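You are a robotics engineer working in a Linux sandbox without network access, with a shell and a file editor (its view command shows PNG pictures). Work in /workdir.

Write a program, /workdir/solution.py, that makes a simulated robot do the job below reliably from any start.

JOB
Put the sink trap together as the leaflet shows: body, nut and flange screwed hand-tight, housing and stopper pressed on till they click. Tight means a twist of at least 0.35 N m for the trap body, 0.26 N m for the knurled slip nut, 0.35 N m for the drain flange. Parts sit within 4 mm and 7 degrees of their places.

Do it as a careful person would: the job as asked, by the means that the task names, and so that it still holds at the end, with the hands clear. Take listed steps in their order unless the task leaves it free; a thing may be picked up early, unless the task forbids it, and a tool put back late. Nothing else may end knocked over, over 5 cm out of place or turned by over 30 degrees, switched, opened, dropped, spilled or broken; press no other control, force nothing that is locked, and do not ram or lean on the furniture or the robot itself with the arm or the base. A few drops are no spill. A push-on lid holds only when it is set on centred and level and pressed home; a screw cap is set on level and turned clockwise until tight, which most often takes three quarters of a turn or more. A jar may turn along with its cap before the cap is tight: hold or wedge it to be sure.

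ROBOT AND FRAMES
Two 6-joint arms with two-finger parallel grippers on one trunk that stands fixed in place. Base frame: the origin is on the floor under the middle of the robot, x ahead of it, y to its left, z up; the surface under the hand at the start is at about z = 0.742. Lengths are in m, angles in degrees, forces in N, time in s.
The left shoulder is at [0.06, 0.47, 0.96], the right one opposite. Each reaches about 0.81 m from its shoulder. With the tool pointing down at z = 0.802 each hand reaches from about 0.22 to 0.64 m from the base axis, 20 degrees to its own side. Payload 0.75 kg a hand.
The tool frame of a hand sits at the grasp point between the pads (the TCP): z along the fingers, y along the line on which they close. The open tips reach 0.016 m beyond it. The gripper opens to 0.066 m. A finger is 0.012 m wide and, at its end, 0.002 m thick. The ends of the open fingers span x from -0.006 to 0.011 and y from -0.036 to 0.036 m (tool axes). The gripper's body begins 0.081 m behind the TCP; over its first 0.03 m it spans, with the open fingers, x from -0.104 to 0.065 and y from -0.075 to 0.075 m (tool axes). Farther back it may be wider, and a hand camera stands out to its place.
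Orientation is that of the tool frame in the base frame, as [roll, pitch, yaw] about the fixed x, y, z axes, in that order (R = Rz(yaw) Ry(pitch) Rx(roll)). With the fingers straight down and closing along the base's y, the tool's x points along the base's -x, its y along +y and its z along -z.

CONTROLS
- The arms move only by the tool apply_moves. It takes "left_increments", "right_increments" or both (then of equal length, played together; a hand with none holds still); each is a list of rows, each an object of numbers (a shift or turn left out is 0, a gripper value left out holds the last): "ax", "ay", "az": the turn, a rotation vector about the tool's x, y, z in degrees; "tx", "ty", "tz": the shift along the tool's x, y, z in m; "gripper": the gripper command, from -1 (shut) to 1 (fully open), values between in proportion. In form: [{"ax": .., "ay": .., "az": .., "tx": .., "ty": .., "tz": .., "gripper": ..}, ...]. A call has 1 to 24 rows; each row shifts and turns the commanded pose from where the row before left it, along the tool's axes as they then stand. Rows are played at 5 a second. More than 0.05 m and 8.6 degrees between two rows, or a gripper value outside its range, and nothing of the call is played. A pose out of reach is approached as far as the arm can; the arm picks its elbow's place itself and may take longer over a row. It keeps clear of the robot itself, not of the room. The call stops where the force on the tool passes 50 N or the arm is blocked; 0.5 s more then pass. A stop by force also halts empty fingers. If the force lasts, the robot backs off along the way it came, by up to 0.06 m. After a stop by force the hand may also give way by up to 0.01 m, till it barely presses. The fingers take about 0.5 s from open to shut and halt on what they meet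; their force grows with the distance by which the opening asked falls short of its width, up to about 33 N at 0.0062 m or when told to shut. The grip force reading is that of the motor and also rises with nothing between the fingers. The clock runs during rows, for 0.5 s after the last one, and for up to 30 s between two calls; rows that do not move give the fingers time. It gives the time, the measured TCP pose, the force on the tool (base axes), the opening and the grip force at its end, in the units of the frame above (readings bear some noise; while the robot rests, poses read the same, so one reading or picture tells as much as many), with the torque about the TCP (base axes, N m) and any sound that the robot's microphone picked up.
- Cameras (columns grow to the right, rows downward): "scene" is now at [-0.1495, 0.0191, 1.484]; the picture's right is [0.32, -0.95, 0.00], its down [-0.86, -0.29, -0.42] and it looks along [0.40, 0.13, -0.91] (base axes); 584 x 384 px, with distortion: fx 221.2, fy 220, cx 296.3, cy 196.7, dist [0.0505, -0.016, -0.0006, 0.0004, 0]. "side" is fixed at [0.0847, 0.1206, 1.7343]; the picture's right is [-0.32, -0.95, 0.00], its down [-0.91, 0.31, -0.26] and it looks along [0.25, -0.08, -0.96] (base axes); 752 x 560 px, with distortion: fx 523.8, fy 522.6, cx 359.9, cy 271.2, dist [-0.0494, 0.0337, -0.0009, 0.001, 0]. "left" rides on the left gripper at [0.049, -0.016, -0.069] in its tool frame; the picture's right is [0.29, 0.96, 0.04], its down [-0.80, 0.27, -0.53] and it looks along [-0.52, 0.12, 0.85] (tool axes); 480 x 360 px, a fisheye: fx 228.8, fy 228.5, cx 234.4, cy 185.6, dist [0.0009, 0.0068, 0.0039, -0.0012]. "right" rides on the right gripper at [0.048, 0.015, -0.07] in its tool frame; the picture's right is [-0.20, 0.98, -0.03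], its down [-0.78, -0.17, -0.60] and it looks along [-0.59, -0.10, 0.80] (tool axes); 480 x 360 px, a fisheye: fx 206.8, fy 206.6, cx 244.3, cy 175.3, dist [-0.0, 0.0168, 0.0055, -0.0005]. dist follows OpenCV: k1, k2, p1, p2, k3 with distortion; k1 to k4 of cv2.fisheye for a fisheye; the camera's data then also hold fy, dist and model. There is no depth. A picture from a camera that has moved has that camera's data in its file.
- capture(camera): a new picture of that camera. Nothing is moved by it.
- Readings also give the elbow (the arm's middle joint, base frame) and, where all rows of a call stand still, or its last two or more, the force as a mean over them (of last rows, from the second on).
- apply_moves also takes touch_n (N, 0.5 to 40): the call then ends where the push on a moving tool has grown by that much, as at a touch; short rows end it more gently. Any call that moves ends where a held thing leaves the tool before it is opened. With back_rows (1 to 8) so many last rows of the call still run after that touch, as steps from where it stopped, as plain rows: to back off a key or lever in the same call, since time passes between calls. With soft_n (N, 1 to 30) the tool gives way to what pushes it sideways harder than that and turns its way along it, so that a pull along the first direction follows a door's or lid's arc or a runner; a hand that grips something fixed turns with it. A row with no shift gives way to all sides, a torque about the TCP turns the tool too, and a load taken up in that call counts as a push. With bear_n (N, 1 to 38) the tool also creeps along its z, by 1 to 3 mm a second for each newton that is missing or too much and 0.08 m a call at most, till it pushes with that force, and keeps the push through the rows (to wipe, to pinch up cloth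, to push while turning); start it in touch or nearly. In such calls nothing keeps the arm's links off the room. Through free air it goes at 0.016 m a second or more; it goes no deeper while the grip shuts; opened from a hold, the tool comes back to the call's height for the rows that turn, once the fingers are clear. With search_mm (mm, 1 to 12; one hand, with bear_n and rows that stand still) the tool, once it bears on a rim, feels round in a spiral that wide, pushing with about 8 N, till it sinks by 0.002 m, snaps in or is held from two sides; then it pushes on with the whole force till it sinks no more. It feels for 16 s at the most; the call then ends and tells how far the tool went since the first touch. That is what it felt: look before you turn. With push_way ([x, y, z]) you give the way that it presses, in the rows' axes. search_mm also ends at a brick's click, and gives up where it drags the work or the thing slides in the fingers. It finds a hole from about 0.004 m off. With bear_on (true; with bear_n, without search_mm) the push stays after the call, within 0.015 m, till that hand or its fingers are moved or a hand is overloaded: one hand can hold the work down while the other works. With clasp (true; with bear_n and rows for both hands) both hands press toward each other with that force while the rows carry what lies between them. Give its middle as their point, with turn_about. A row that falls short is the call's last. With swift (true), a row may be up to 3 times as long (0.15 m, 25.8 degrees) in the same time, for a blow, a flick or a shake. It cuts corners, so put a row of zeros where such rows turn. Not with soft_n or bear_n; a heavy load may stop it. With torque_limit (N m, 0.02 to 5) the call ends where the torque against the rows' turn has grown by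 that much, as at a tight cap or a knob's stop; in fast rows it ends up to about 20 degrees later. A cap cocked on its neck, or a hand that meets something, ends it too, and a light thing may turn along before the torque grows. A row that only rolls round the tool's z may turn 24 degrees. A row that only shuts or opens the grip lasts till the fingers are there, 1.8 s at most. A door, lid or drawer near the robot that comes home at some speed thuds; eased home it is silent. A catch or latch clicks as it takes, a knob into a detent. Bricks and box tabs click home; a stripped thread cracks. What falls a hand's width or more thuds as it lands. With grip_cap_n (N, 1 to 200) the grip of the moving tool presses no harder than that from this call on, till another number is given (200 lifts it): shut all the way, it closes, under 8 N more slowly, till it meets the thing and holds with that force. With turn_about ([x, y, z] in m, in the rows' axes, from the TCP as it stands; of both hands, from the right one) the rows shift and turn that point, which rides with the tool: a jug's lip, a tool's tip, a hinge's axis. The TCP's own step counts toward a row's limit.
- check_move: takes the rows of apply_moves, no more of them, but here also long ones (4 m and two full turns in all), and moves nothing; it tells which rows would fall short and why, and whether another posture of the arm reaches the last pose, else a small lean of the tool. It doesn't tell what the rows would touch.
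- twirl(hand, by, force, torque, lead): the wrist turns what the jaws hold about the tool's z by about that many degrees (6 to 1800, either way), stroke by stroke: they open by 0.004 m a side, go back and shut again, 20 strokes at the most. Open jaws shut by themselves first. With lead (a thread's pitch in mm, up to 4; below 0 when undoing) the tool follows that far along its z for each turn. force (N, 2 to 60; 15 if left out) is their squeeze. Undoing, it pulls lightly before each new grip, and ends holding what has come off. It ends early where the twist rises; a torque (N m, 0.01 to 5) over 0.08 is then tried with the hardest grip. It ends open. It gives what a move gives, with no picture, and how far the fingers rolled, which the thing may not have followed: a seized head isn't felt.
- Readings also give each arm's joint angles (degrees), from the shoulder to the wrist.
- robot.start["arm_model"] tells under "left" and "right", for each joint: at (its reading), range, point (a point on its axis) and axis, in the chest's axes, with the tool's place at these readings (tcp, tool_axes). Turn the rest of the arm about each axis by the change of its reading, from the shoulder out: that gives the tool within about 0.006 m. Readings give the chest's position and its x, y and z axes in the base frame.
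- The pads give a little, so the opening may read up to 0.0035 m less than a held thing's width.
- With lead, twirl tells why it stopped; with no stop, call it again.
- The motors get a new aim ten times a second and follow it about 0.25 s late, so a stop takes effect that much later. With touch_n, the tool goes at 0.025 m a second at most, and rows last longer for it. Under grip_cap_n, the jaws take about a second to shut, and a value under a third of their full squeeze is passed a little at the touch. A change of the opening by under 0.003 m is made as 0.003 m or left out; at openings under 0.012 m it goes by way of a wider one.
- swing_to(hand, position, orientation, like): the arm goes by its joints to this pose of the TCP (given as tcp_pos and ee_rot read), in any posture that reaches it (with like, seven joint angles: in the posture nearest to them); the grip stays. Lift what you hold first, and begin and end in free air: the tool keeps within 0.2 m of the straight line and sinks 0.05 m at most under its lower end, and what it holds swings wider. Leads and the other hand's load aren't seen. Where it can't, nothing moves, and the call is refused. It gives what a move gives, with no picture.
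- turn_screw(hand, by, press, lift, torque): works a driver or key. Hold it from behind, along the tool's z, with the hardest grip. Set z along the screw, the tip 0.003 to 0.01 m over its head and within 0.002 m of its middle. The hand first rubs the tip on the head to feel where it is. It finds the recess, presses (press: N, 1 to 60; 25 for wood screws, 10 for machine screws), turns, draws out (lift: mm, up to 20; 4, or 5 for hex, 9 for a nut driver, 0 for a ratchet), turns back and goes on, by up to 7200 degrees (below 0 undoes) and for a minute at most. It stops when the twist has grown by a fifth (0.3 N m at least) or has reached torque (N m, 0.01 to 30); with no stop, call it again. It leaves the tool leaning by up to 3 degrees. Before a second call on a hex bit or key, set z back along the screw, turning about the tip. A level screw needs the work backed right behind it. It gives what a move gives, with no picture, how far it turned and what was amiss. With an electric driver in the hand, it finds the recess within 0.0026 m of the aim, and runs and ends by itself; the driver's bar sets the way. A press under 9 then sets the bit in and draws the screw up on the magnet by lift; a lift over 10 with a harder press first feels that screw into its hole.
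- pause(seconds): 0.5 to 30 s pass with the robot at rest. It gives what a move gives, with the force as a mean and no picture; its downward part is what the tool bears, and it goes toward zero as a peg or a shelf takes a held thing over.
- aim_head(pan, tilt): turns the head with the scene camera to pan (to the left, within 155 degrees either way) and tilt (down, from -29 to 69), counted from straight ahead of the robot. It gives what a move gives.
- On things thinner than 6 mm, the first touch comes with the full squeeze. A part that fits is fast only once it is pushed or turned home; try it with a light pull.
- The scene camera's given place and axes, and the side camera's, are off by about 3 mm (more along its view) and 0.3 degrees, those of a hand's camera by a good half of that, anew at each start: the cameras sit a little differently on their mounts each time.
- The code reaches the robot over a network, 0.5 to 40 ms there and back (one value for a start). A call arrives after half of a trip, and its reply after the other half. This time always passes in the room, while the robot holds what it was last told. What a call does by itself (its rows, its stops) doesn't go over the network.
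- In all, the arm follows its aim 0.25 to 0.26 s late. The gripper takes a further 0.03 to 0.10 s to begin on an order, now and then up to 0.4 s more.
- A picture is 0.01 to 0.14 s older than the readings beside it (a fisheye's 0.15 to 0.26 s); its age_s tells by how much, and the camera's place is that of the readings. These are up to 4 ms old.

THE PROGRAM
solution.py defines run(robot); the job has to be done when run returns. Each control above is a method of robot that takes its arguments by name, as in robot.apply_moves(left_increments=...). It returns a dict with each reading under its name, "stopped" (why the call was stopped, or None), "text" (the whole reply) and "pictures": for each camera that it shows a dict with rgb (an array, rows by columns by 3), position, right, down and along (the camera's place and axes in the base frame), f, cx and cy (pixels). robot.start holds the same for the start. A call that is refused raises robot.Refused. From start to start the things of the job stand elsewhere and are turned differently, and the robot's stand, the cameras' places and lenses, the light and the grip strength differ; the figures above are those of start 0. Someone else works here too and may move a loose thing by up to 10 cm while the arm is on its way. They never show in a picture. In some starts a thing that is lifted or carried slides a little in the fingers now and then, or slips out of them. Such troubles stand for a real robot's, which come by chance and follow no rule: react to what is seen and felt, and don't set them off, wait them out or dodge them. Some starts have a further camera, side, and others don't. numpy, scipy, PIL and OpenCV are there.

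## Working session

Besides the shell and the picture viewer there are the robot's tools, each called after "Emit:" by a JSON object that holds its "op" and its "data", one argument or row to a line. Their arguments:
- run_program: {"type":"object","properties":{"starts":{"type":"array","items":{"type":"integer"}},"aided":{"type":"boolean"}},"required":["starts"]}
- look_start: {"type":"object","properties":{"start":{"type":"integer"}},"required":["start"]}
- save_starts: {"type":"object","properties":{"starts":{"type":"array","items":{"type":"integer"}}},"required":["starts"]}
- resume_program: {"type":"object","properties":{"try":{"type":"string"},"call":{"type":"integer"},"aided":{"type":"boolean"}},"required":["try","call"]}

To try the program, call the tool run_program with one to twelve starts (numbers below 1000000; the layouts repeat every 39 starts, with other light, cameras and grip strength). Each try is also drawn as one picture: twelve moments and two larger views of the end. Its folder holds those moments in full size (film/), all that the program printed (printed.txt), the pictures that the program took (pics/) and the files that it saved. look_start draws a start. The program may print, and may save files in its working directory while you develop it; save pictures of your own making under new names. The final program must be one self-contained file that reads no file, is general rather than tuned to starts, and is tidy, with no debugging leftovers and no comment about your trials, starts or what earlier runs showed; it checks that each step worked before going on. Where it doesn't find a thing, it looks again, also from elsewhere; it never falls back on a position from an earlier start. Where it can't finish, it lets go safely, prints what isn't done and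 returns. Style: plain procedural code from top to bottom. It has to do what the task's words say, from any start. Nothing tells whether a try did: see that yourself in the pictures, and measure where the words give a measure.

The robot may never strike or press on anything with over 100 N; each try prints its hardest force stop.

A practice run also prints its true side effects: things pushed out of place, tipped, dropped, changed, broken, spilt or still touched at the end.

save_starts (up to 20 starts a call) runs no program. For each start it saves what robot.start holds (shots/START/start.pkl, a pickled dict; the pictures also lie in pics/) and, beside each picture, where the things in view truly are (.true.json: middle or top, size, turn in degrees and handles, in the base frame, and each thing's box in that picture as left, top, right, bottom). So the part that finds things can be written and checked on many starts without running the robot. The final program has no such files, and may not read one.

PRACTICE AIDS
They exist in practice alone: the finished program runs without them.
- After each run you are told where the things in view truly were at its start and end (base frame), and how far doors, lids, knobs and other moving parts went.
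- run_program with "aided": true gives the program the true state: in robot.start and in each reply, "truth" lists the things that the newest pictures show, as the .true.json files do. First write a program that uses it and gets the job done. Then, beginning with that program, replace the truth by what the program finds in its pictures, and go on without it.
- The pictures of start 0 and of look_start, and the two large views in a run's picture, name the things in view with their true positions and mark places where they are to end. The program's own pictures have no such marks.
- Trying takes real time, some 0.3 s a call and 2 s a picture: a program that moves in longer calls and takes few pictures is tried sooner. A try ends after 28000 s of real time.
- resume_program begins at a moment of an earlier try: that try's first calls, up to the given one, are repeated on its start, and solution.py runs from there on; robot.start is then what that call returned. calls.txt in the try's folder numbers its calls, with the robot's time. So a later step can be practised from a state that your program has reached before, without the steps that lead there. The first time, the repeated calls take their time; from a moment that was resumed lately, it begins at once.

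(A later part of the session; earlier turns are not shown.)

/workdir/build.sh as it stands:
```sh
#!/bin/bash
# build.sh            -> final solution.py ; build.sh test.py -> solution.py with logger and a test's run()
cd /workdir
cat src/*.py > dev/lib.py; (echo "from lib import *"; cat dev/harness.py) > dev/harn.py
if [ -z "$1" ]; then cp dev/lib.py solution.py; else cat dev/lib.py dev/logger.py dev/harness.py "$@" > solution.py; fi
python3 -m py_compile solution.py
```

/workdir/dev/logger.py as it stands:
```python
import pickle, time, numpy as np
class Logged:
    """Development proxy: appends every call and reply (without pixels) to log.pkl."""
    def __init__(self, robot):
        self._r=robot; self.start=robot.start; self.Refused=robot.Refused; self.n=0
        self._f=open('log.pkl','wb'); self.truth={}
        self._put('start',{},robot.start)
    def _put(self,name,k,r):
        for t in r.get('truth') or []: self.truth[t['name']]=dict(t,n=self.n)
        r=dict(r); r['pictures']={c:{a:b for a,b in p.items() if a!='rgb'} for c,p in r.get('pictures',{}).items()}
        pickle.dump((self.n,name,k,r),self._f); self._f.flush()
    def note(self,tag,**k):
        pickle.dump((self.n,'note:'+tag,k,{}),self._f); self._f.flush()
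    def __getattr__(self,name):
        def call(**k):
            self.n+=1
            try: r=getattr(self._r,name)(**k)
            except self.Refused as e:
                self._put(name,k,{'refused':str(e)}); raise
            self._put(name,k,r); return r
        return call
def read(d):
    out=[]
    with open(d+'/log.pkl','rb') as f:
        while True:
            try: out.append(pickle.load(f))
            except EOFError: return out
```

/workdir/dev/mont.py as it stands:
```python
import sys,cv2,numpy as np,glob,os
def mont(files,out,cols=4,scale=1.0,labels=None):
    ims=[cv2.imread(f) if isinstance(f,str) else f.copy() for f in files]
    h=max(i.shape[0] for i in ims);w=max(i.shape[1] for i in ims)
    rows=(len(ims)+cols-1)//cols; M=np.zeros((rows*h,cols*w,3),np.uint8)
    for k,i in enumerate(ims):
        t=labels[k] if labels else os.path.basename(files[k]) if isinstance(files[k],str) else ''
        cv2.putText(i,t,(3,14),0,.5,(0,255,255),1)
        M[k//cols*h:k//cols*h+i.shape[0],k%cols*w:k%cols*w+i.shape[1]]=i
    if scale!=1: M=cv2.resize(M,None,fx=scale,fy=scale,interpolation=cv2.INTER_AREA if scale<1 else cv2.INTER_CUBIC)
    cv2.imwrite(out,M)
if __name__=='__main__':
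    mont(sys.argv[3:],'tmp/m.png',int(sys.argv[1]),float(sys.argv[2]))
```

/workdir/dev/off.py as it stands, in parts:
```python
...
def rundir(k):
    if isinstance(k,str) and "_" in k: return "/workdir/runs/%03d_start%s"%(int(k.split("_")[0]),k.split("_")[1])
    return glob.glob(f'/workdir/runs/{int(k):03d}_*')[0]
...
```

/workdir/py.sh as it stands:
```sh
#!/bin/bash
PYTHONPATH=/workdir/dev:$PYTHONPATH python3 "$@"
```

View /workdir/runs/041_start3/film.png

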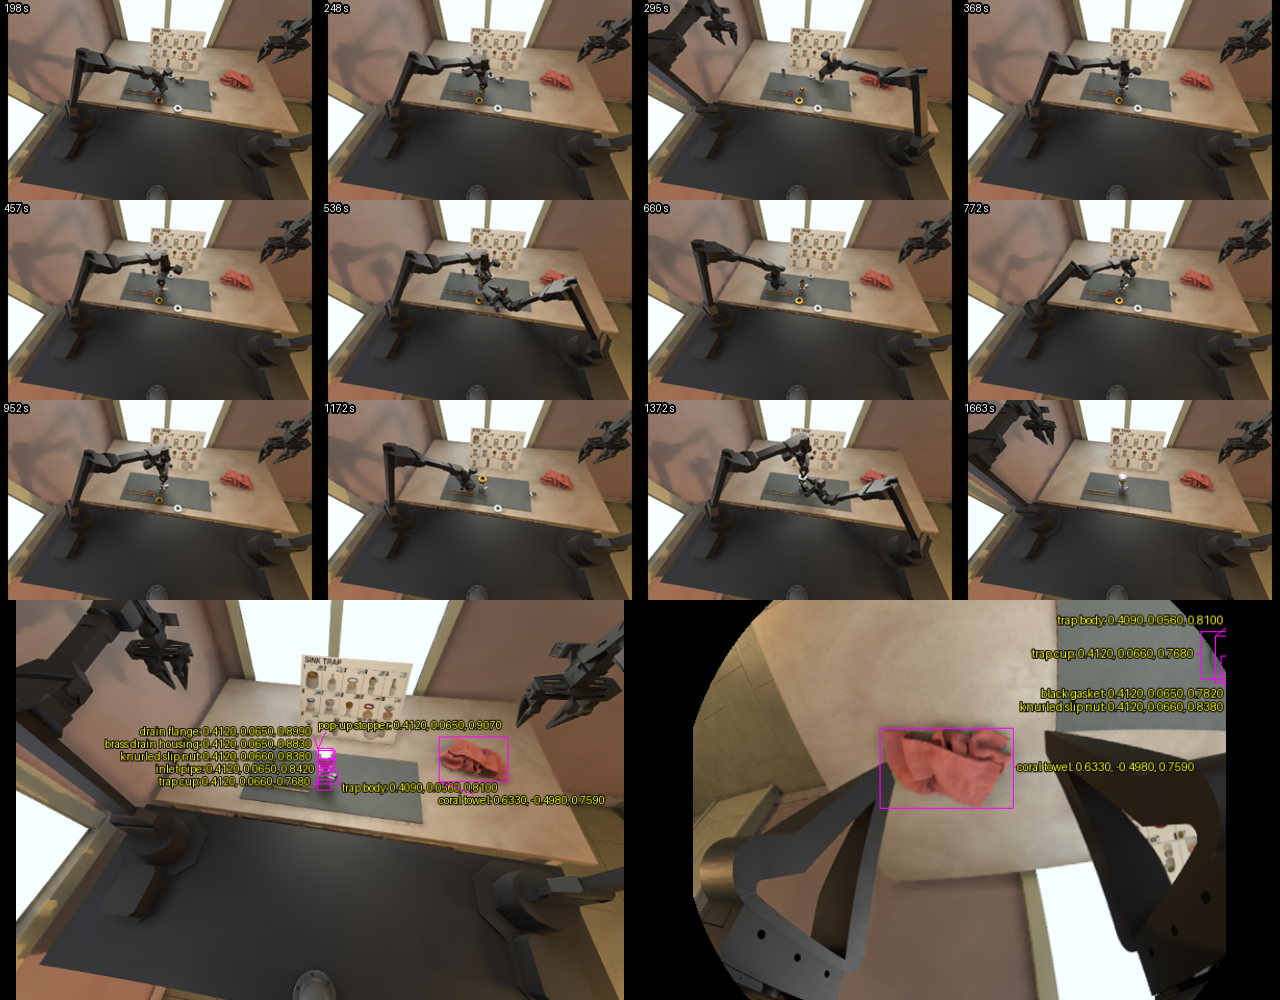

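```bash
cd /workdir && cat src/50_survey.py; sed -n '/^def resting_frames/,$p' src/55_find.py
```

```text
# ---------------------------------------------------------------- looking round

PARKED = np.array([5, 0, 85, 0, 90, 0]) * DEG
FINGERS_DOWN = np.diag([-1.0, 1.0, -1.0])
OVERVIEWS = [(0.33, 0.38, 0.93, 10, 0), (0.28, 0.22, 0.91, 0, -12), (0.30, 0.06, 0.91, -10, -5),
             (0.42, 0.03, 0.90, 10, 8), (0.56, 0.06, 0.91, -40, 25), (0.52, 0.20, 0.90, 20, 0),
             (0.52, 0.34, 0.92, 70, -10), (0.42, 0.22, 0.89, 110, 0)]
SLANT_VIEWS = [(0.44, 0.15, 0.92, 185, 0), (0.40, 0.15, 0.89, -80, 0), (0.36, 0.12, 1.02, 15, 5),
               (0.50, 0.10, 0.92, 25, 35), (0.46, 0.02, 0.93, 40, 85), (0.38, -0.02, 0.94, 55, 80)]


def survey_pose(arm, x, y, z, yaw, lean):
    """A pose on the arm's own side; yaw counts toward the other side, lean away from the shoulder."""
    side = np.sign(arm.shoulder[1])
    place = np.array([x, side * y, z])
    outward = unit((place - arm.shoulder) * [1, 1, 0])
    return pose(turn(np.cross(outward, UP) * lean * DEG) @ about(2, -side * yaw * DEG) @ FINGERS_DOWN, place)


def survey(job, arm):
    """Pictures of the board and the leaflet from many postures of one arm."""
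    shots = []
    for place in OVERVIEWS + SLANT_VIEWS:
        q = solve(arm, survey_pose(arm, *place))
        swing(job, arm, q)
        follow(job, arm, [q])
        shots.append(snap(job, arm))
    swing(job, arm, PARKED)
    return shots


def look_round(job, arm, turned):
    """Pictures of the arm's side of the board, from above all that stands on it."""
    park(job, other_arm(job, arm))
    set_fingers(job, arm, OPEN)
    shots, lowest = [], max(heights(job, part)[1] for part in job.parts.values()) + 40 * MM
    for x, y, z, yaw, lean in OVERVIEWS:
        travel(job, arm, survey_pose(arm, x, y, max(z, lowest), yaw + turned, lean))
        shots.append(snap(job, arm))
    return shots
def resting_frames(job, part):
    """The ways in which a part can lie on a level top, with its middle over the origin; upright comes first."""
    frames = [np.eye(4)]
    if part.name in RINGS:
        return [shifted(frames[0], RAIL * UP)] + frames
    corners = np.array([(radius, z) for radius, *ends in part.shape[:, 1:4] for z in ends]) * job.scale
    hull = ConvexHull(np.vstack([corners, corners * [-1, 1]]))
    for (x, z, offset), side in zip(hull.equations, hull.points[hull.simplices]):
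        if x > -0.01 and z > -0.99 and length(side[0] - side[1]) > 12 * MM:
            for yaw in np.arange(24 if z < 0.99 else 1) * 15 * DEG:
                rotation = about(2, yaw) @ about(1, np.arctan2(x, -z))
                frames.append(pose(rotation, [*-rotation[:2, 2] * corners[-1, 1] / 2, -offset]))
    return frames


def standing_out(scores):
    """How far each score in a square of 3 mm steps exceeds those 6 mm off. An outline that merely lies along
    a straight edge, or in clutter, doesn't stand out."""
    ring = np.uint8(abs(length(lattice((2, 2, 0), 1)) - 2.1) < 0.2).reshape(5, 5)
    square = scores.reshape(int(np.sqrt(len(scores))), -1)
    return (square - 0.7 * cv2.dilate(square, ring, borderValue=1)).ravel()


def examine(job, shots, part, frame):
    """A copy of a part, fitted to the pictures near a frame, with the fit's merit. It keeps the frame's tilt
    unless another is clearly better."""
    trial, views = copy_at(part, frame), nearest_views(shots, middle_of(job, copy_at(part, frame)))
    trial.merit = 0.0
    if len(views) < 3:
        return trial
    rough_fit(job, views, [trial], (), 4 * MM, 7.5 * MM)
    score, level = fit_parts(job, views, [trial], doubt=1.5 * MM, tilt=0.01 * DEG), trial.frame
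    tilted = fit_parts(job, views, [trial], doubt=3.5 * MM, tilt=10 * DEG) - 0.03 * (frame[2, 2] > 0.99)
    if tilted < score:
        trial.frame = level
    if -BOARD - 5 * MM < heights(job, trial)[0] - job.board < RAIL + 5 * MM:
        peak = standing_out(try_shifts(job, views, [trial], (), lattice((7 * MM, 7 * MM, 0), 3 * MM)))[12]
        trial.merit = max(score, tilted) + peak - 0.06 * (frame[2, 2] < -0.99)
    return trial


def search(job, shots, part, frames, taken):
    """The likeliest frames of a part all over the table, apart from places that are taken."""
    shifts, found, chosen = lattice((0.037, 0.037, 0), 3 * MM), [], []
    for tile in MIDDLE + job.board * UP + lattice(REACH, 0.06):
        views = nearest_views(shots, tile + part.shape[-1, 3] / 2 * UP, 4)
        free = KDTree(taken[:, :2]).query((tile + shifts)[:, :2])[0] > APART
        for frame in frames if free.any() else ():
            scores = free * standing_out(try_shifts(job, views, [copy_at(part, shifted(frame, tile))], (), shifts,
                                                    1.2, 7 * MM))
            found.append((scores.max(), shifted(frame, tile + shifts[scores.argmax()])))
    for _, frame in sorted(found, key=lambda place: -place[0])[:60]:
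        if all(length((frame - other)[:3, 3]) > 20 * MM or length((frame - other)[:3, 2]) > 0.4 for other in chosen):
            chosen.append(frame)
    return chosen[:5 + len(frames) // 8]


def locate(job, shots, lost, known):
    """Find parts anywhere on the table, first standing and then lying in any way; the best fits get their
    places first, the stopper a little later, since its plain disc fits other rims too. Returns the names
    of those that don't show."""
    for upright, needed in ((True, PLAIN), (False, LIKELY)):
        taken, trials = np.vstack([job.leaflet] + [middle_of(job, part) for part in known]), []
        for part in lost:
            frames = resting_frames(job, part)
            frames = frames[:1] if upright else frames + [shifted(frame, -BOARD * UP) for frame in frames]
            trials += [(examine(job, shots, part, frame), part) for frame in search(job, shots, part, frames, taken)]
        for trial, part in sorted(trials, key=lambda pair: 0.15 * (pair[1].name == "stopper") - pair[0].merit):
            trace_found(job, trial)
            if trial.merit > needed and all(
                    other is not part and length((middle_of(job, other) - middle_of(job, trial))[:2]) > APART
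                    for other in known):
                part.frame, known = trial.frame, known + [part]
        lost = [part for part in lost if not any(part is other for other in known)]
    return [part.name for part in lost]


def leaflet_spots(spots):
    """The spots on the slanting plane behind the board, which bears most of them."""
    spots = spots[(abs(spots - [0.72, 0.1, 0.88]) < [0.18, 0.5, 0.16]).all(1)]
    terms, miss = np.c_[spots[:, 1:], np.ones(len(spots))], np.zeros(len(spots))
    for _ in range(20):
        weight = 1 / np.hypot(miss, 2 * MM)
        miss = spots[:, 0] - terms @ np.linalg.lstsq(terms * weight[:, None], spots[:, 0] * weight, rcond=None)[0]
    return spots[abs(miss) < 4 * MM]


def map_surroundings(job, points):
    """Keep the spots of the leaflet and other scenery, the rails' place, and how far the board surely goes."""
    places = np.array([[*middle_of(job, part)[:2], heights(job, part)[0]] for part in job.parts.values()])
    above = points[:, 2] - job.board
    apart = KDTree(places[:, :2]).query(points[:, :2])[0]
    points = points[(above > 0.02) & (above < 0.27) & (points[:, 0] > 0.3) & ((apart > 0.06) | (above > 0.1))]
    job.scenery = KDTree(np.vstack([job.leaflet, points[KDTree(points).query(points, 5)[0][:, 4] < 0.04]]))
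    job.rails = [job.parts[name].frame[:3, 3].copy() for name in RINGS]
    corners = cv2.convexHull(np.float32(places[places[:, 2] > job.board - BOARD / 2, :2]))[:, 0]
    job.board_outline = np.c_[corners, np.full(len(corners), job.board)]


def find_everything(job):
    """Look round with both arms; learn their errors from the pictures, and find all the parts in them."""
    for arm in job.arms:
        swing(job, arm, PARKED)
    shots = [shot for arm in job.arms for shot in survey(job, arm)]
    spots = calibrate(job, shots).points
    job.leaflet = leaflet_spots(spots)
    measure_seal(job, shots)
    job.parts = {name: make_part(name, pose(np.eye(3), MIDDLE + job.board * UP)) for name in SHAPES}
    missing = locate(job, shots, list(job.parts.values()), [])
    map_surroundings(job, spots)
    if missing:
        look_again(job, job.parts[missing[0]])
        map_surroundings(job, spots)


def whole_trap(job):
    """The trap, as far as it is built, as one part."""
    cup = job.parts["cup"]
    tubes = np.vstack([job.parts[name].shape + (job.parts[name].frame - cup.frame)[2, 3] / job.scale
                       * np.array([0, 0, 1, 1, 0, 0]) for name in job.built if name not in RINGS + ("strainer",)])
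    return Record(name="trap", shape=tubes[tubes[:, 3].argsort()], frame=cup.frame, hand=None)


def look_again(job, part):
    """Look over the whole board for what has moved or fallen, and from elsewhere if the trap or the part
    whose turn it is doesn't show."""
    shots = []
    for turned in (0, 60):
        shots += [shot for arm in job.arms for shot in look_round(job, arm, turned)]
        things = [each for each in job.parts.values() if each.name not in job.built]
        things += [whole_trap(job)] if job.built else []
        lost, known = [], []
        for thing in things:
            trial = examine(job, shots, thing, thing.frame)
            trace_found(job, trial)
            if trial.merit > PLAIN:
                thing.frame = trial.frame
                known.append(thing)
            else:
                lost.append(thing)
        missing = locate(job, shots, lost, known)
        if job.built and "trap" not in missing:
            if things[-1].frame[2, 2] < 0.99:
                raise RuntimeError("the trap doesn't stand upright")
            centre_trap(job, things[-1].frame[:3, 3])
        if not {"trap", part.name} & set(missing):
            return
    raise RuntimeError("no picture shows the " + " or the ".join(missing))
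```

```bash
cd /workdir && ./build.sh tmp/t0.py && rm -rf tmp/src_041 && cp -r src tmp/src_041
```

```text
(no output)
```

Emit:
{"op": "run_program", "data": {
  "starts": [0,5,15,8],
  "aided": true
}}

```text
start 0: the program ran to its end; ended at 1829 s after 1525 calls; force stops 0; side effects: none; picture: runs/042_start0/film.png
truly, at the start (base frame, m): trap cup middle [0.411, -0.026, 0.771], turned -52.0 degrees; hair strainer middle [0.386, 0.045, 0.773], turned 58.0 degrees; black gasket middle [0.302, 0.276, 0.756], turned 116.0 degrees; inlet pipe middle [0.368, 0.24, 0.782], turned 89.0 degrees; blue slip washer middle [0.308, 0.193, 0.758], turned -88.0 degrees; red basin seal middle [0.308, 0.115, 0.758], turned 96.0 degrees; trap body middle [0.524, 0.009, 0.773], turned -30.0 degrees; knurled slip nut middle [0.409, -0.14, 0.756], turned -90.0 degrees; brass drain housing middle [0.543, -0.103, 0.763], turned -96.0 degrees; drain flange middle [0.318, -0.085, 0.757], turned 48.0 degrees; pop-up stopper middle [0.338, -0.29, 0.76], turned 163.0 degrees; plumbing board middle [0.38, -0.004, 0.748], turned -88.0 degrees
truly, at the end (base frame, m): trap cup middle [0.398, 0.136, 0.771], turned 158.0 degrees; hair strainer middle [0.398, 0.137, 0.781], turned 58.0 degrees; black gasket middle [0.398, 0.136, 0.786], turned 70.0 degrees; inlet pipe middle [0.398, 0.136, 0.845], turned 94.0 degrees; blue slip washer middle [0.398, 0.136, 0.842], turned 172.0 degrees; red basin seal middle [0.398, 0.136, 0.901], turned 4.0 degrees; trap body middle [0.406, 0.132, 0.813], turned -115.0 degrees; knurled slip nut middle [0.398, 0.136, 0.841], turned 1.0 degrees; brass drain housing middle [0.398, 0.136, 0.885], turned -44.0 degrees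; drain flange middle [0.398, 0.136, 0.901], turned -93.0 degrees; pop-up stopper middle [0.398, 0.136, 0.908], turned -3.0 degrees; coral towel middle [0.593, -0.519, 0.763], its own corners [[0.548, -0.408, 0.748], [0.514, -0.517, 0.748], [0.499, -0.637, 0.749], [0.581, -0.426, 0.784]], 29% lying open
off [-0.67  1.25 -0.39] worst 1.5 scale 0.933 checkpoint 88
cup done at 164 s checkpoint 130
strainer: the strainer doesn't show where it was
   at call 133
strainer done at 314 s checkpoint 230
gasket done at 407 s checkpoint 321
body done at 711 s checkpoint 571
pipe done at 767 s checkpoint 622
washer done at 848 s checkpoint 695
nut done at 1233 s checkpoint 1020
housing done at 1334 s checkpoint 1103
seal done at 1406 s checkpoint 1168
flange done at 1714 s checkpoint 1444
stopper done at 1815 s checkpoint 1517
The trap is put together.

start 5: the program ran to its end; ended at 1877 s after 1618 calls; force stops 0; side effects: none; picture: runs/042_start5/film.png
truly, at the start (base frame, m): trap cup middle [0.473, -0.094, 0.761], turned -72.0 degrees; hair strainer middle [0.36, -0.013, 0.763], turned -67.0 degrees; black gasket middle [0.399, 0.25, 0.745], turned -99.0 degrees; inlet pipe middle [0.563, 0.1, 0.772], turned 41.0 degrees; blue slip washer middle [0.389, 0.167, 0.746], turned -112.0 degrees; red basin seal middle [0.386, 0.094, 0.747], turned 92.0 degrees; trap body middle [0.46, -0.261, 0.763], turned 32.0 degrees; knurled slip nut middle [0.265, -0.219, 0.743], turned -146.0 degrees; brass drain housing middle [0.54, -0.257, 0.755], turned 100.0 degrees; drain flange middle [0.334, -0.208, 0.746], turned -24.0 degrees; pop-up stopper middle [0.483, -0.393, 0.743], turned 84.0 degrees; plumbing board middle [0.435, -0.032, 0.737],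 turned -96.0 degrees; sink trap leaflet middle [0.747, -0.153, 0.863], turned -105.0 degrees; coral towel middle [0.564, -0.584, 0.752], its own corners [[0.536, -0.468, 0.736], [0.486, -0.571, 0.737], [0.453, -0.687, 0.738], [0.565, -0.49, 0.773]], 29% lying open
truly, at the end (base frame, m): trap cup middle [0.363, -0.108, 0.761], turned -51.0 degrees; hair strainer middle [0.362, -0.108, 0.77], turned -104.0 degrees; black gasket middle [0.363, -0.108, 0.776], turned 86.0 degrees; inlet pipe middle [0.362, -0.108, 0.836], turned 171.0 degrees; blue slip washer middle [0.362, -0.108, 0.834], turned -88.0 degrees; red basin seal middle [0.362, -0.108, 0.894], turned 86.0 degrees; trap body middle [0.354, -0.103, 0.804], turned 63.0 degrees; knurled slip nut middle [0.362, -0.108, 0.832], turned -104.0 degrees; brass drain housing middle [0.362, -0.108, 0.877], turned 102.0 degrees; drain flange middle [0.362, -0.108, 0.894], turned -95.0 degrees; pop-up stopper middle [0.362, -0.108, 0.901], turned 140.0 degrees; coral towel middle [0.564, -0.584, 0.752], its own corners [[0.536, -0.468, 0.736], [0.486, -0.571, 0.737], [0.453, -0.687, 0.738], [0.565, -0.49, 0.773]], 29% lying open
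off [ 2.71 -1.44 -1.11] worst 2.1 scale 0.965 checkpoint 88
cup done at 153 s checkpoint 130
strainer done at 209 s checkpoint 190
gasket done at 343 s checkpoint 297
body done at 648 s checkpoint 559
pipe done at 720 s checkpoint 624
washer done at 834 s checkpoint 715
nut: the left arm was stopped: out of reach
   at call 990
nut done at 1319 s checkpoint 1115
housing done at 1414 s checkpoint 1206
seal done at 1486 s checkpoint 1272
flange done at 1773 s checkpoint 1531
stopper done at 1861 s checkpoint 1610
The trap is put together.

start 15: the program ran to its end; ended at 1030 s after 792 calls; force stops 0; side effects: none; picture: runs/042_start15/film.png
truly, at the start (base frame, m): trap cup middle [0.439, 0.06, 0.781], turned 40.0 degrees; hair strainer middle [0.5, 0.092, 0.783], turned -117.0 degrees; black gasket middle [0.374, 0.274, 0.762], turned -86.0 degrees; inlet pipe middle [0.311, 0.137, 0.793], turned -28.0 degrees; blue slip washer middle [0.37, 0.196, 0.764], turned 98.0 degrees; red basin seal middle [0.367, 0.112, 0.764], turned 88.0 degrees; trap body middle [0.527, -0.007, 0.783], turned -160.0 degrees; knurled slip nut middle [0.556, -0.195, 0.763], turned -154.0 degrees; brass drain housing middle [0.37, -0.099, 0.774], turned 128.0 degrees; drain flange middle [0.344, -0.192, 0.764], turned -88.0 degrees; pop-up stopper middle [0.254, -0.226, 0.766], turned -92.0 degrees; plumbing board middle [0.428, -0.009, 0.754], turned -92.0 degrees
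truly, at the end (base frame, m): trap cup middle [0.34, 0.03, 0.781], turned 69.0 degrees; hair strainer middle [0.341, 0.029, 0.791], turned -126.0 degrees; black gasket middle [0.34, 0.03, 0.797], turned -116.0 degrees; inlet pipe middle [0.312, 0.136, 0.793], turned -28.0 degrees; blue slip washer middle [0.371, 0.196, 0.764], turned 98.0 degrees; red basin seal middle [0.368, 0.112, 0.764], turned 88.0 degrees; trap body middle [0.331, 0.036, 0.829], turned 56.0 degrees; knurled slip nut middle [0.557, -0.195, 0.763], turned -154.0 degrees; brass drain housing middle [0.37, -0.099, 0.774], turned 128.0 degrees; drain flange middle [0.345, -0.193, 0.764], turned -88.0 degrees; pop-up stopper middle [0.254, -0.226, 0.766], turned -92.0 degrees; coral towel middle [0.594, -0.551, 0.769], its own corners [[0.558, -0.436, 0.753], [0.515, -0.543, 0.754], [0.491, -0.661, 0.755], [0.589, -0.457, 0.79]], 29% lying open
off [ 5.89 -2.91  0.48] worst 3.2 scale 1.075 checkpoint 88
cup done at 153 s checkpoint 128
strainer done at 202 s checkpoint 179
gasket done at 296 s checkpoint 271
body: the right arm was stopped: out of reach
   at call 490
body: the right arm was stopped: out of reach
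   at call 586
body: the right arm was stopped: out of reach
   at call 683
body: the right arm was stopped: out of reach
   at call 780
Not done: body, pipe, washer, nut, housing, seal, flange, stopper.

start 8: the program ran to its end; ended at 1127 s after 853 calls; force stops 0; side effects: none; picture: runs/042_start8/film.png
truly, at the start (base frame, m): trap cup middle [0.364, 0.025, 0.766], turned -126.0 degrees; hair strainer middle [0.499, -0.007, 0.768], turned -85.0 degrees; black gasket middle [0.386, 0.293, 0.747], turned 72.0 degrees; inlet pipe middle [0.448, 0.115, 0.779], turned 81.0 degrees; blue slip washer middle [0.379, 0.207, 0.749], turned 104.0 degrees; red basin seal middle [0.378, 0.122, 0.75], turned 87.0 degrees; trap body middle [0.54, -0.11, 0.768], turned -159.0 degrees; knurled slip nut middle [0.3, -0.148, 0.748], turned 178.0 degrees; brass drain housing middle [0.548, -0.266, 0.759], turned 67.0 degrees; drain flange middle [0.377, -0.077, 0.75], turned 38.0 degrees; pop-up stopper middle [0.292, -0.247, 0.753], turned 22.0 degrees; plumbing board middle [0.44, -0.001, 0.739], turned -93.0 degrees
truly, at the end (base frame, m): trap cup middle [0.353, 0.02, 0.766], turned -141.0 degrees; hair strainer middle [0.353, 0.02, 0.777], turned -36.0 degrees; black gasket middle [0.353, 0.02, 0.783], turned 45.0 degrees; inlet pipe middle [0.448, 0.115, 0.779], turned 81.0 degrees; blue slip washer middle [0.379, 0.206, 0.749], turned 104.0 degrees; red basin seal middle [0.379, 0.121, 0.75], turned 87.0 degrees; trap body middle [0.343, 0.025, 0.815], turned 62.0 degrees; knurled slip nut middle [0.301, -0.148, 0.748], turned 178.0 degrees; brass drain housing middle [0.549, -0.266, 0.759], turned 67.0 degrees; drain flange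 middle [0.378, -0.078, 0.75], turned 38.0 degrees; pop-up stopper middle [0.292, -0.248, 0.753], turned 22.0 degrees; coral towel middle [0.6, -0.545, 0.754], its own corners [[0.566, -0.43, 0.738], [0.522, -0.535, 0.739], [0.495, -0.653, 0.74], [0.596, -0.451, 0.775]], 29% lying open
off [-5.16  3.73  1.37] worst 5.7 scale 1.085 checkpoint 88
cup done at 155 s checkpoint 132
strainer: the strainer doesn't show where it was
   at call 135
strainer done at 297 s checkpoint 233
gasket done at 409 s checkpoint 337
body: the right arm was stopped: out of reach
   at call 557
body: the right arm was stopped: out of reach
   at call 651
body: the right arm was stopped: out of reach
   at call 747
body: the right arm was stopped: out of reach
   at call 841
Not done: body, pipe, washer, nut, housing, seal, flange, stopper.
```

```bash
cd /workdir && cat > tmp/x.py <<'EOF'
from off import *
for k,N in (('42_15',490),('42_8',557),('42_5',990)):
    L=read(rundir(k)); h='left' if k=='42_5' else 'right'
    for n,nm,kw,r in L:
        if N-3<=n<=N and not nm.startswith('note'): print(k,n,nm,len(kw.get(h+'_increments',[])),r[h+'_joint angles'],r[h+'_tcp_pos'],r[h+'_ee_rot'],[l for l in r['text'].split('\n') if 'reach' in l])
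print(L[0][3]['arm_model']['right']['range'])
EOF
./py.sh tmp/x.py; grep -h TROUBLE runs/042_*/trace.txt | cut -c1-200
```

```text
42_15 487 apply_moves 0 [60.0, 39.7, 0.0, 141.3, 1.7, -92.4, 1.6] [0.2806, -0.0989, 0.8578] [48.2, 87.8, 106.6] []
42_15 488 apply_moves 0 [60.0, 39.7, 0.0, 141.3, 1.7, -92.4, 1.6] [0.2806, -0.0989, 0.8578] [48.2, 87.8, 106.6] []
42_15 489 apply_moves 0 [60.0, 39.7, 0.0, 141.3, 1.7, -92.4, 1.6] [0.2806, -0.0989, 0.8578] [48.2, 87.8, 106.6] []
42_15 490 apply_moves 0 [60.0, 39.7, 0.0, 141.3, 1.7, -92.4, 1.6] [0.2806, -0.0989, 0.8578] [48.2, 87.8, 106.6] []
42_8 554 apply_moves 0 [59.5, 40.2, 0.0, 137.4, 0.4, -87.1, -1.8] [0.2906, -0.0816, 0.8496] [-102.9, 88.2, -43.8] []
42_8 555 apply_moves 0 [59.5, 40.2, 0.0, 137.4, 0.4, -87.1, -1.8] [0.2906, -0.0816, 0.8496] [-102.9, 88.2, -43.8] []
42_8 556 apply_moves 0 [59.5, 40.2, 0.0, 137.4, 0.4, -87.1, -1.8] [0.2906, -0.0816, 0.8496] [-102.9, 88.2, -43.8] []
42_8 557 apply_moves 0 [59.5, 40.2, 0.0, 137.4, 0.4, -87.1, -1.8] [0.2906, -0.0816, 0.8496] [-102.9, 88.2, -43.8] []
42_5 987 apply_moves 0 [62.8, 58.1, 0.0, 89.8, -1.6, -57.2, 3.7] [0.3501, -0.1065, 0.8119] [-102.8, 87.0, -167.0] []
42_5 988 apply_moves 0 [62.8, 58.1, 0.0, 89.8, -1.6, -57.2, 3.7] [0.3502, -0.1064, 0.8119] [-102.9, 87.0, -167.0] []
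42_5 989 apply_moves 1 [62.8, 58.1, 0.0, 89.8, -1.6, -57.2, 4.0] [0.3501, -0.1065, 0.8119] [-101.8, 86.7, -165.9] []
42_5 990 apply_moves 22 [62.6, 49.6, 0.0, 120.8, -2.1, -79.8, 3.8] [0.2912, 0.0077, 0.8109] [-100.0, 86.4, -164.7] ["left hand out of reach, approached as far as the arm can: row 21 (row 21: the arm would meet the robot's body; short by 0.004 m and 0.0 degrees)"]
[[-175.0, 175.0], [-104.0, 70.0], [0.0, 0.0], [2.0, 178.0], [-175.0, 175.0], [-105.0, 126.0], [-175.0, 175.0]]
133 TROUBLE the strainer doesn't show where it was ['add_part', 'set_on', 'take']
490 TROUBLE the right arm was stopped: out of reach ['add_part', 'screw', 'tighten_in_air', 'hold', 'straight', 'follow', 'drive', 'play']
586 TROUBLE the right arm was stopped: out of reach ['add_part', 'screw', 'tighten_in_air', 'hold', 'straight', 'follow', 'drive', 'play']
683 TROUBLE the right arm was stopped: out of reach ['add_part', 'screw', 'tighten_in_air', 'hold', 'straight', 'follow', 'drive', 'play']
780 TROUBLE the right arm was stopped: out of reach ['add_part', 'screw', 'tighten_in_air', 'hold', 'straight', 'follow', 'drive', 'play']
990 TROUBLE the left arm was stopped: out of reach ['add_part', 'screw', 'tighten_in_air', 'withdraw', 'straight', 'follow', 'drive', 'play']
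135 TROUBLE the strainer doesn't show where it was ['add_part', 'set_on', 'take']
557 TROUBLE the right arm was stopped: out of reach ['add_part', 'screw', 'tighten_in_air', 'hold', 'straight', 'follow', 'drive', 'play']
651 TROUBLE the right arm was stopped: out of reach ['add_part', 'screw', 'tighten_in_air', 'hold', 'straight', 'follow', 'drive', 'play']
747 TROUBLE the right arm was stopped: out of reach ['add_part', 'screw', 'tighten_in_air', 'hold', 'straight', 'follow', 'drive', 'play']
841 TROUBLE the right arm was stopped: out of reach ['add_part', 'screw', 'tighten_in_air', 'hold', 'straight', 'follow', 'drive', 'play']
```

```bash
cd /workdir && cat > tmp/x.py <<'EOF'
from off import *
for k,N in (('42_15',490),('42_8',557),('42_5',990)):
    L=read(rundir(k))
    for n,nm,kw,r in L:
        if n==N and not nm.startswith('note'): print(k,n,{a:len(b) for a,b in kw.items()}); print('\n'.join(l[:400] for l in r['text'].split('\n') if 'reach' in l or 'joint' in l or 'tcp' in l or 'elbow' in l))
EOF
./py.sh tmp/x.py; ls runs/042_start15/film | head -20; grep -n "^ *49[01]" runs/042_start15/calls.txt | cut -c1-200; ls runs/042_start15/pics | grep scene
```

```text
42_15 490 {'left_increments': 1}
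left_tcp_pos: [0.3406, 0.0381, 0.84]
left_joint angles: [55.4, 42.2, 0.0, 68.0, 4.1, 73.4, 21.0]
left_elbow: [0.1992, 0.268, 1.1421]
right_tcp_pos: [0.2806, -0.0989, 0.8578]
right_joint angles: [60.0, 39.7, 0.0, 141.3, 1.7, -92.4, 1.6]
right_elbow: [0.1788, -0.2641, 1.153]
left joints allow a turn about the tool's z of: [190.0, -150.0]
42_8 557 {'left_increments': 1}
left_tcp_pos: [0.3421, 0.0157, 0.8249]
left_joint angles: [58.2, 43.0, 0.0, 69.4, -0.1, 64.9, 32.1]
left_elbow: [0.1909, 0.2591, 1.139]
right_tcp_pos: [0.2906, -0.0816, 0.8496]
right_joint angles: [59.5, 40.2, 0.0, 137.4, 0.4, -87.1, -1.8]
right_elbow: [0.181, -0.2639, 1.1512]
left joints allow a turn about the tool's z of: [200.0, -140.0]
42_5 990 {'left_increments': 22}
left_tcp_pos: [0.2912, 0.0077, 0.8109]
left_joint angles: [62.6, 49.6, 0.0, 120.8, -2.1, -79.8, 3.8]
left_elbow: [0.183, 0.2329, 1.109]
left hand out of reach, approached as far as the arm can: row 21 (row 21: the arm would meet the robot's body; short by 0.004 m and 0.0 degrees)
right_tcp_pos: [0.3615, -0.1094, 0.9015]
right_joint angles: [48.9, 27.4, 0.0, 81.7, 2.9, 72.2, -129.9]
right_elbow: [0.1851, -0.3259, 1.199]
left joints allow a turn about the tool's z of: [60.0, -170.0]
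00_0s.png
01_34s.png
02_68s.png
03_135s.png
04_189s.png
05_266s.png
06_410s.png
07_561s.png
08_707s.png
09_830s.png
10_956s.png
11_1030s.png
490:490 560.7 s apply_moves
491:491 560.7 s capture
000_scene.json
000_scene.png
534_scene.json
534_scene.png
634_scene.json
634_scene.png
734_scene.json
734_scene.png
834_scene.json
834_scene.png
```

```bash
cd /workdir && cat > tmp/x.py <<'EOF'
from off import *
for k in ('42_15','42_8'):
    L=read(rundir(k))
    for n,nm,kw,r in L:
        if 'out of reach' in r.get('text',''): print(k,n,{a:len(b) for a,b in kw.items()}); print('\n'.join(l[:400] for l in r['text'].split('\n') if 'reach' in l or 'joint a' in l or 'tcp' in l or 'ee_rot' in l)); break
EOF
./py.sh tmp/x.py
```

```text
42_15 479 {'right_increments': 12}
left_tcp_pos: [0.3394, 0.0406, 0.9027]
left_ee_rot: [-177.8, -5.6, 146.3]
left_joint angles: [55.3, 38.4, 0.0, 62.6, 4.2, 83.5, 21.0]
right_tcp_pos: [0.2984, -0.0674, 0.8521]
right_ee_rot: [81.8, 88.0, 140.3]
right_joint angles: [60.1, 40.4, 0.0, 134.2, 1.7, -84.8, 1.8]
right hand out of reach, approached as far as the arm can: row 10 (row 10: the arm would meet the robot's body; short by 0.008 m and 0.0 degrees)
42_8 548 {'right_increments': 12}
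left_tcp_pos: [0.3385, 0.0217, 0.887]
left_ee_rot: [-179.1, 1.9, 154.0]
left_joint angles: [58.2, 37.6, 0.0, 66.9, -0.2, 73.5, 32.2]
right_tcp_pos: [0.2906, -0.0817, 0.8496]
right_ee_rot: [-103.0, 88.2, -43.9]
right_joint angles: [59.5, 40.2, 0.0, 137.4, 0.4, -87.1, -1.8]
right hand out of reach, approached as far as the arm can: row 6 (row 6: the arm would meet the robot's body; short by 0.006 m and 0.0 degrees)
```

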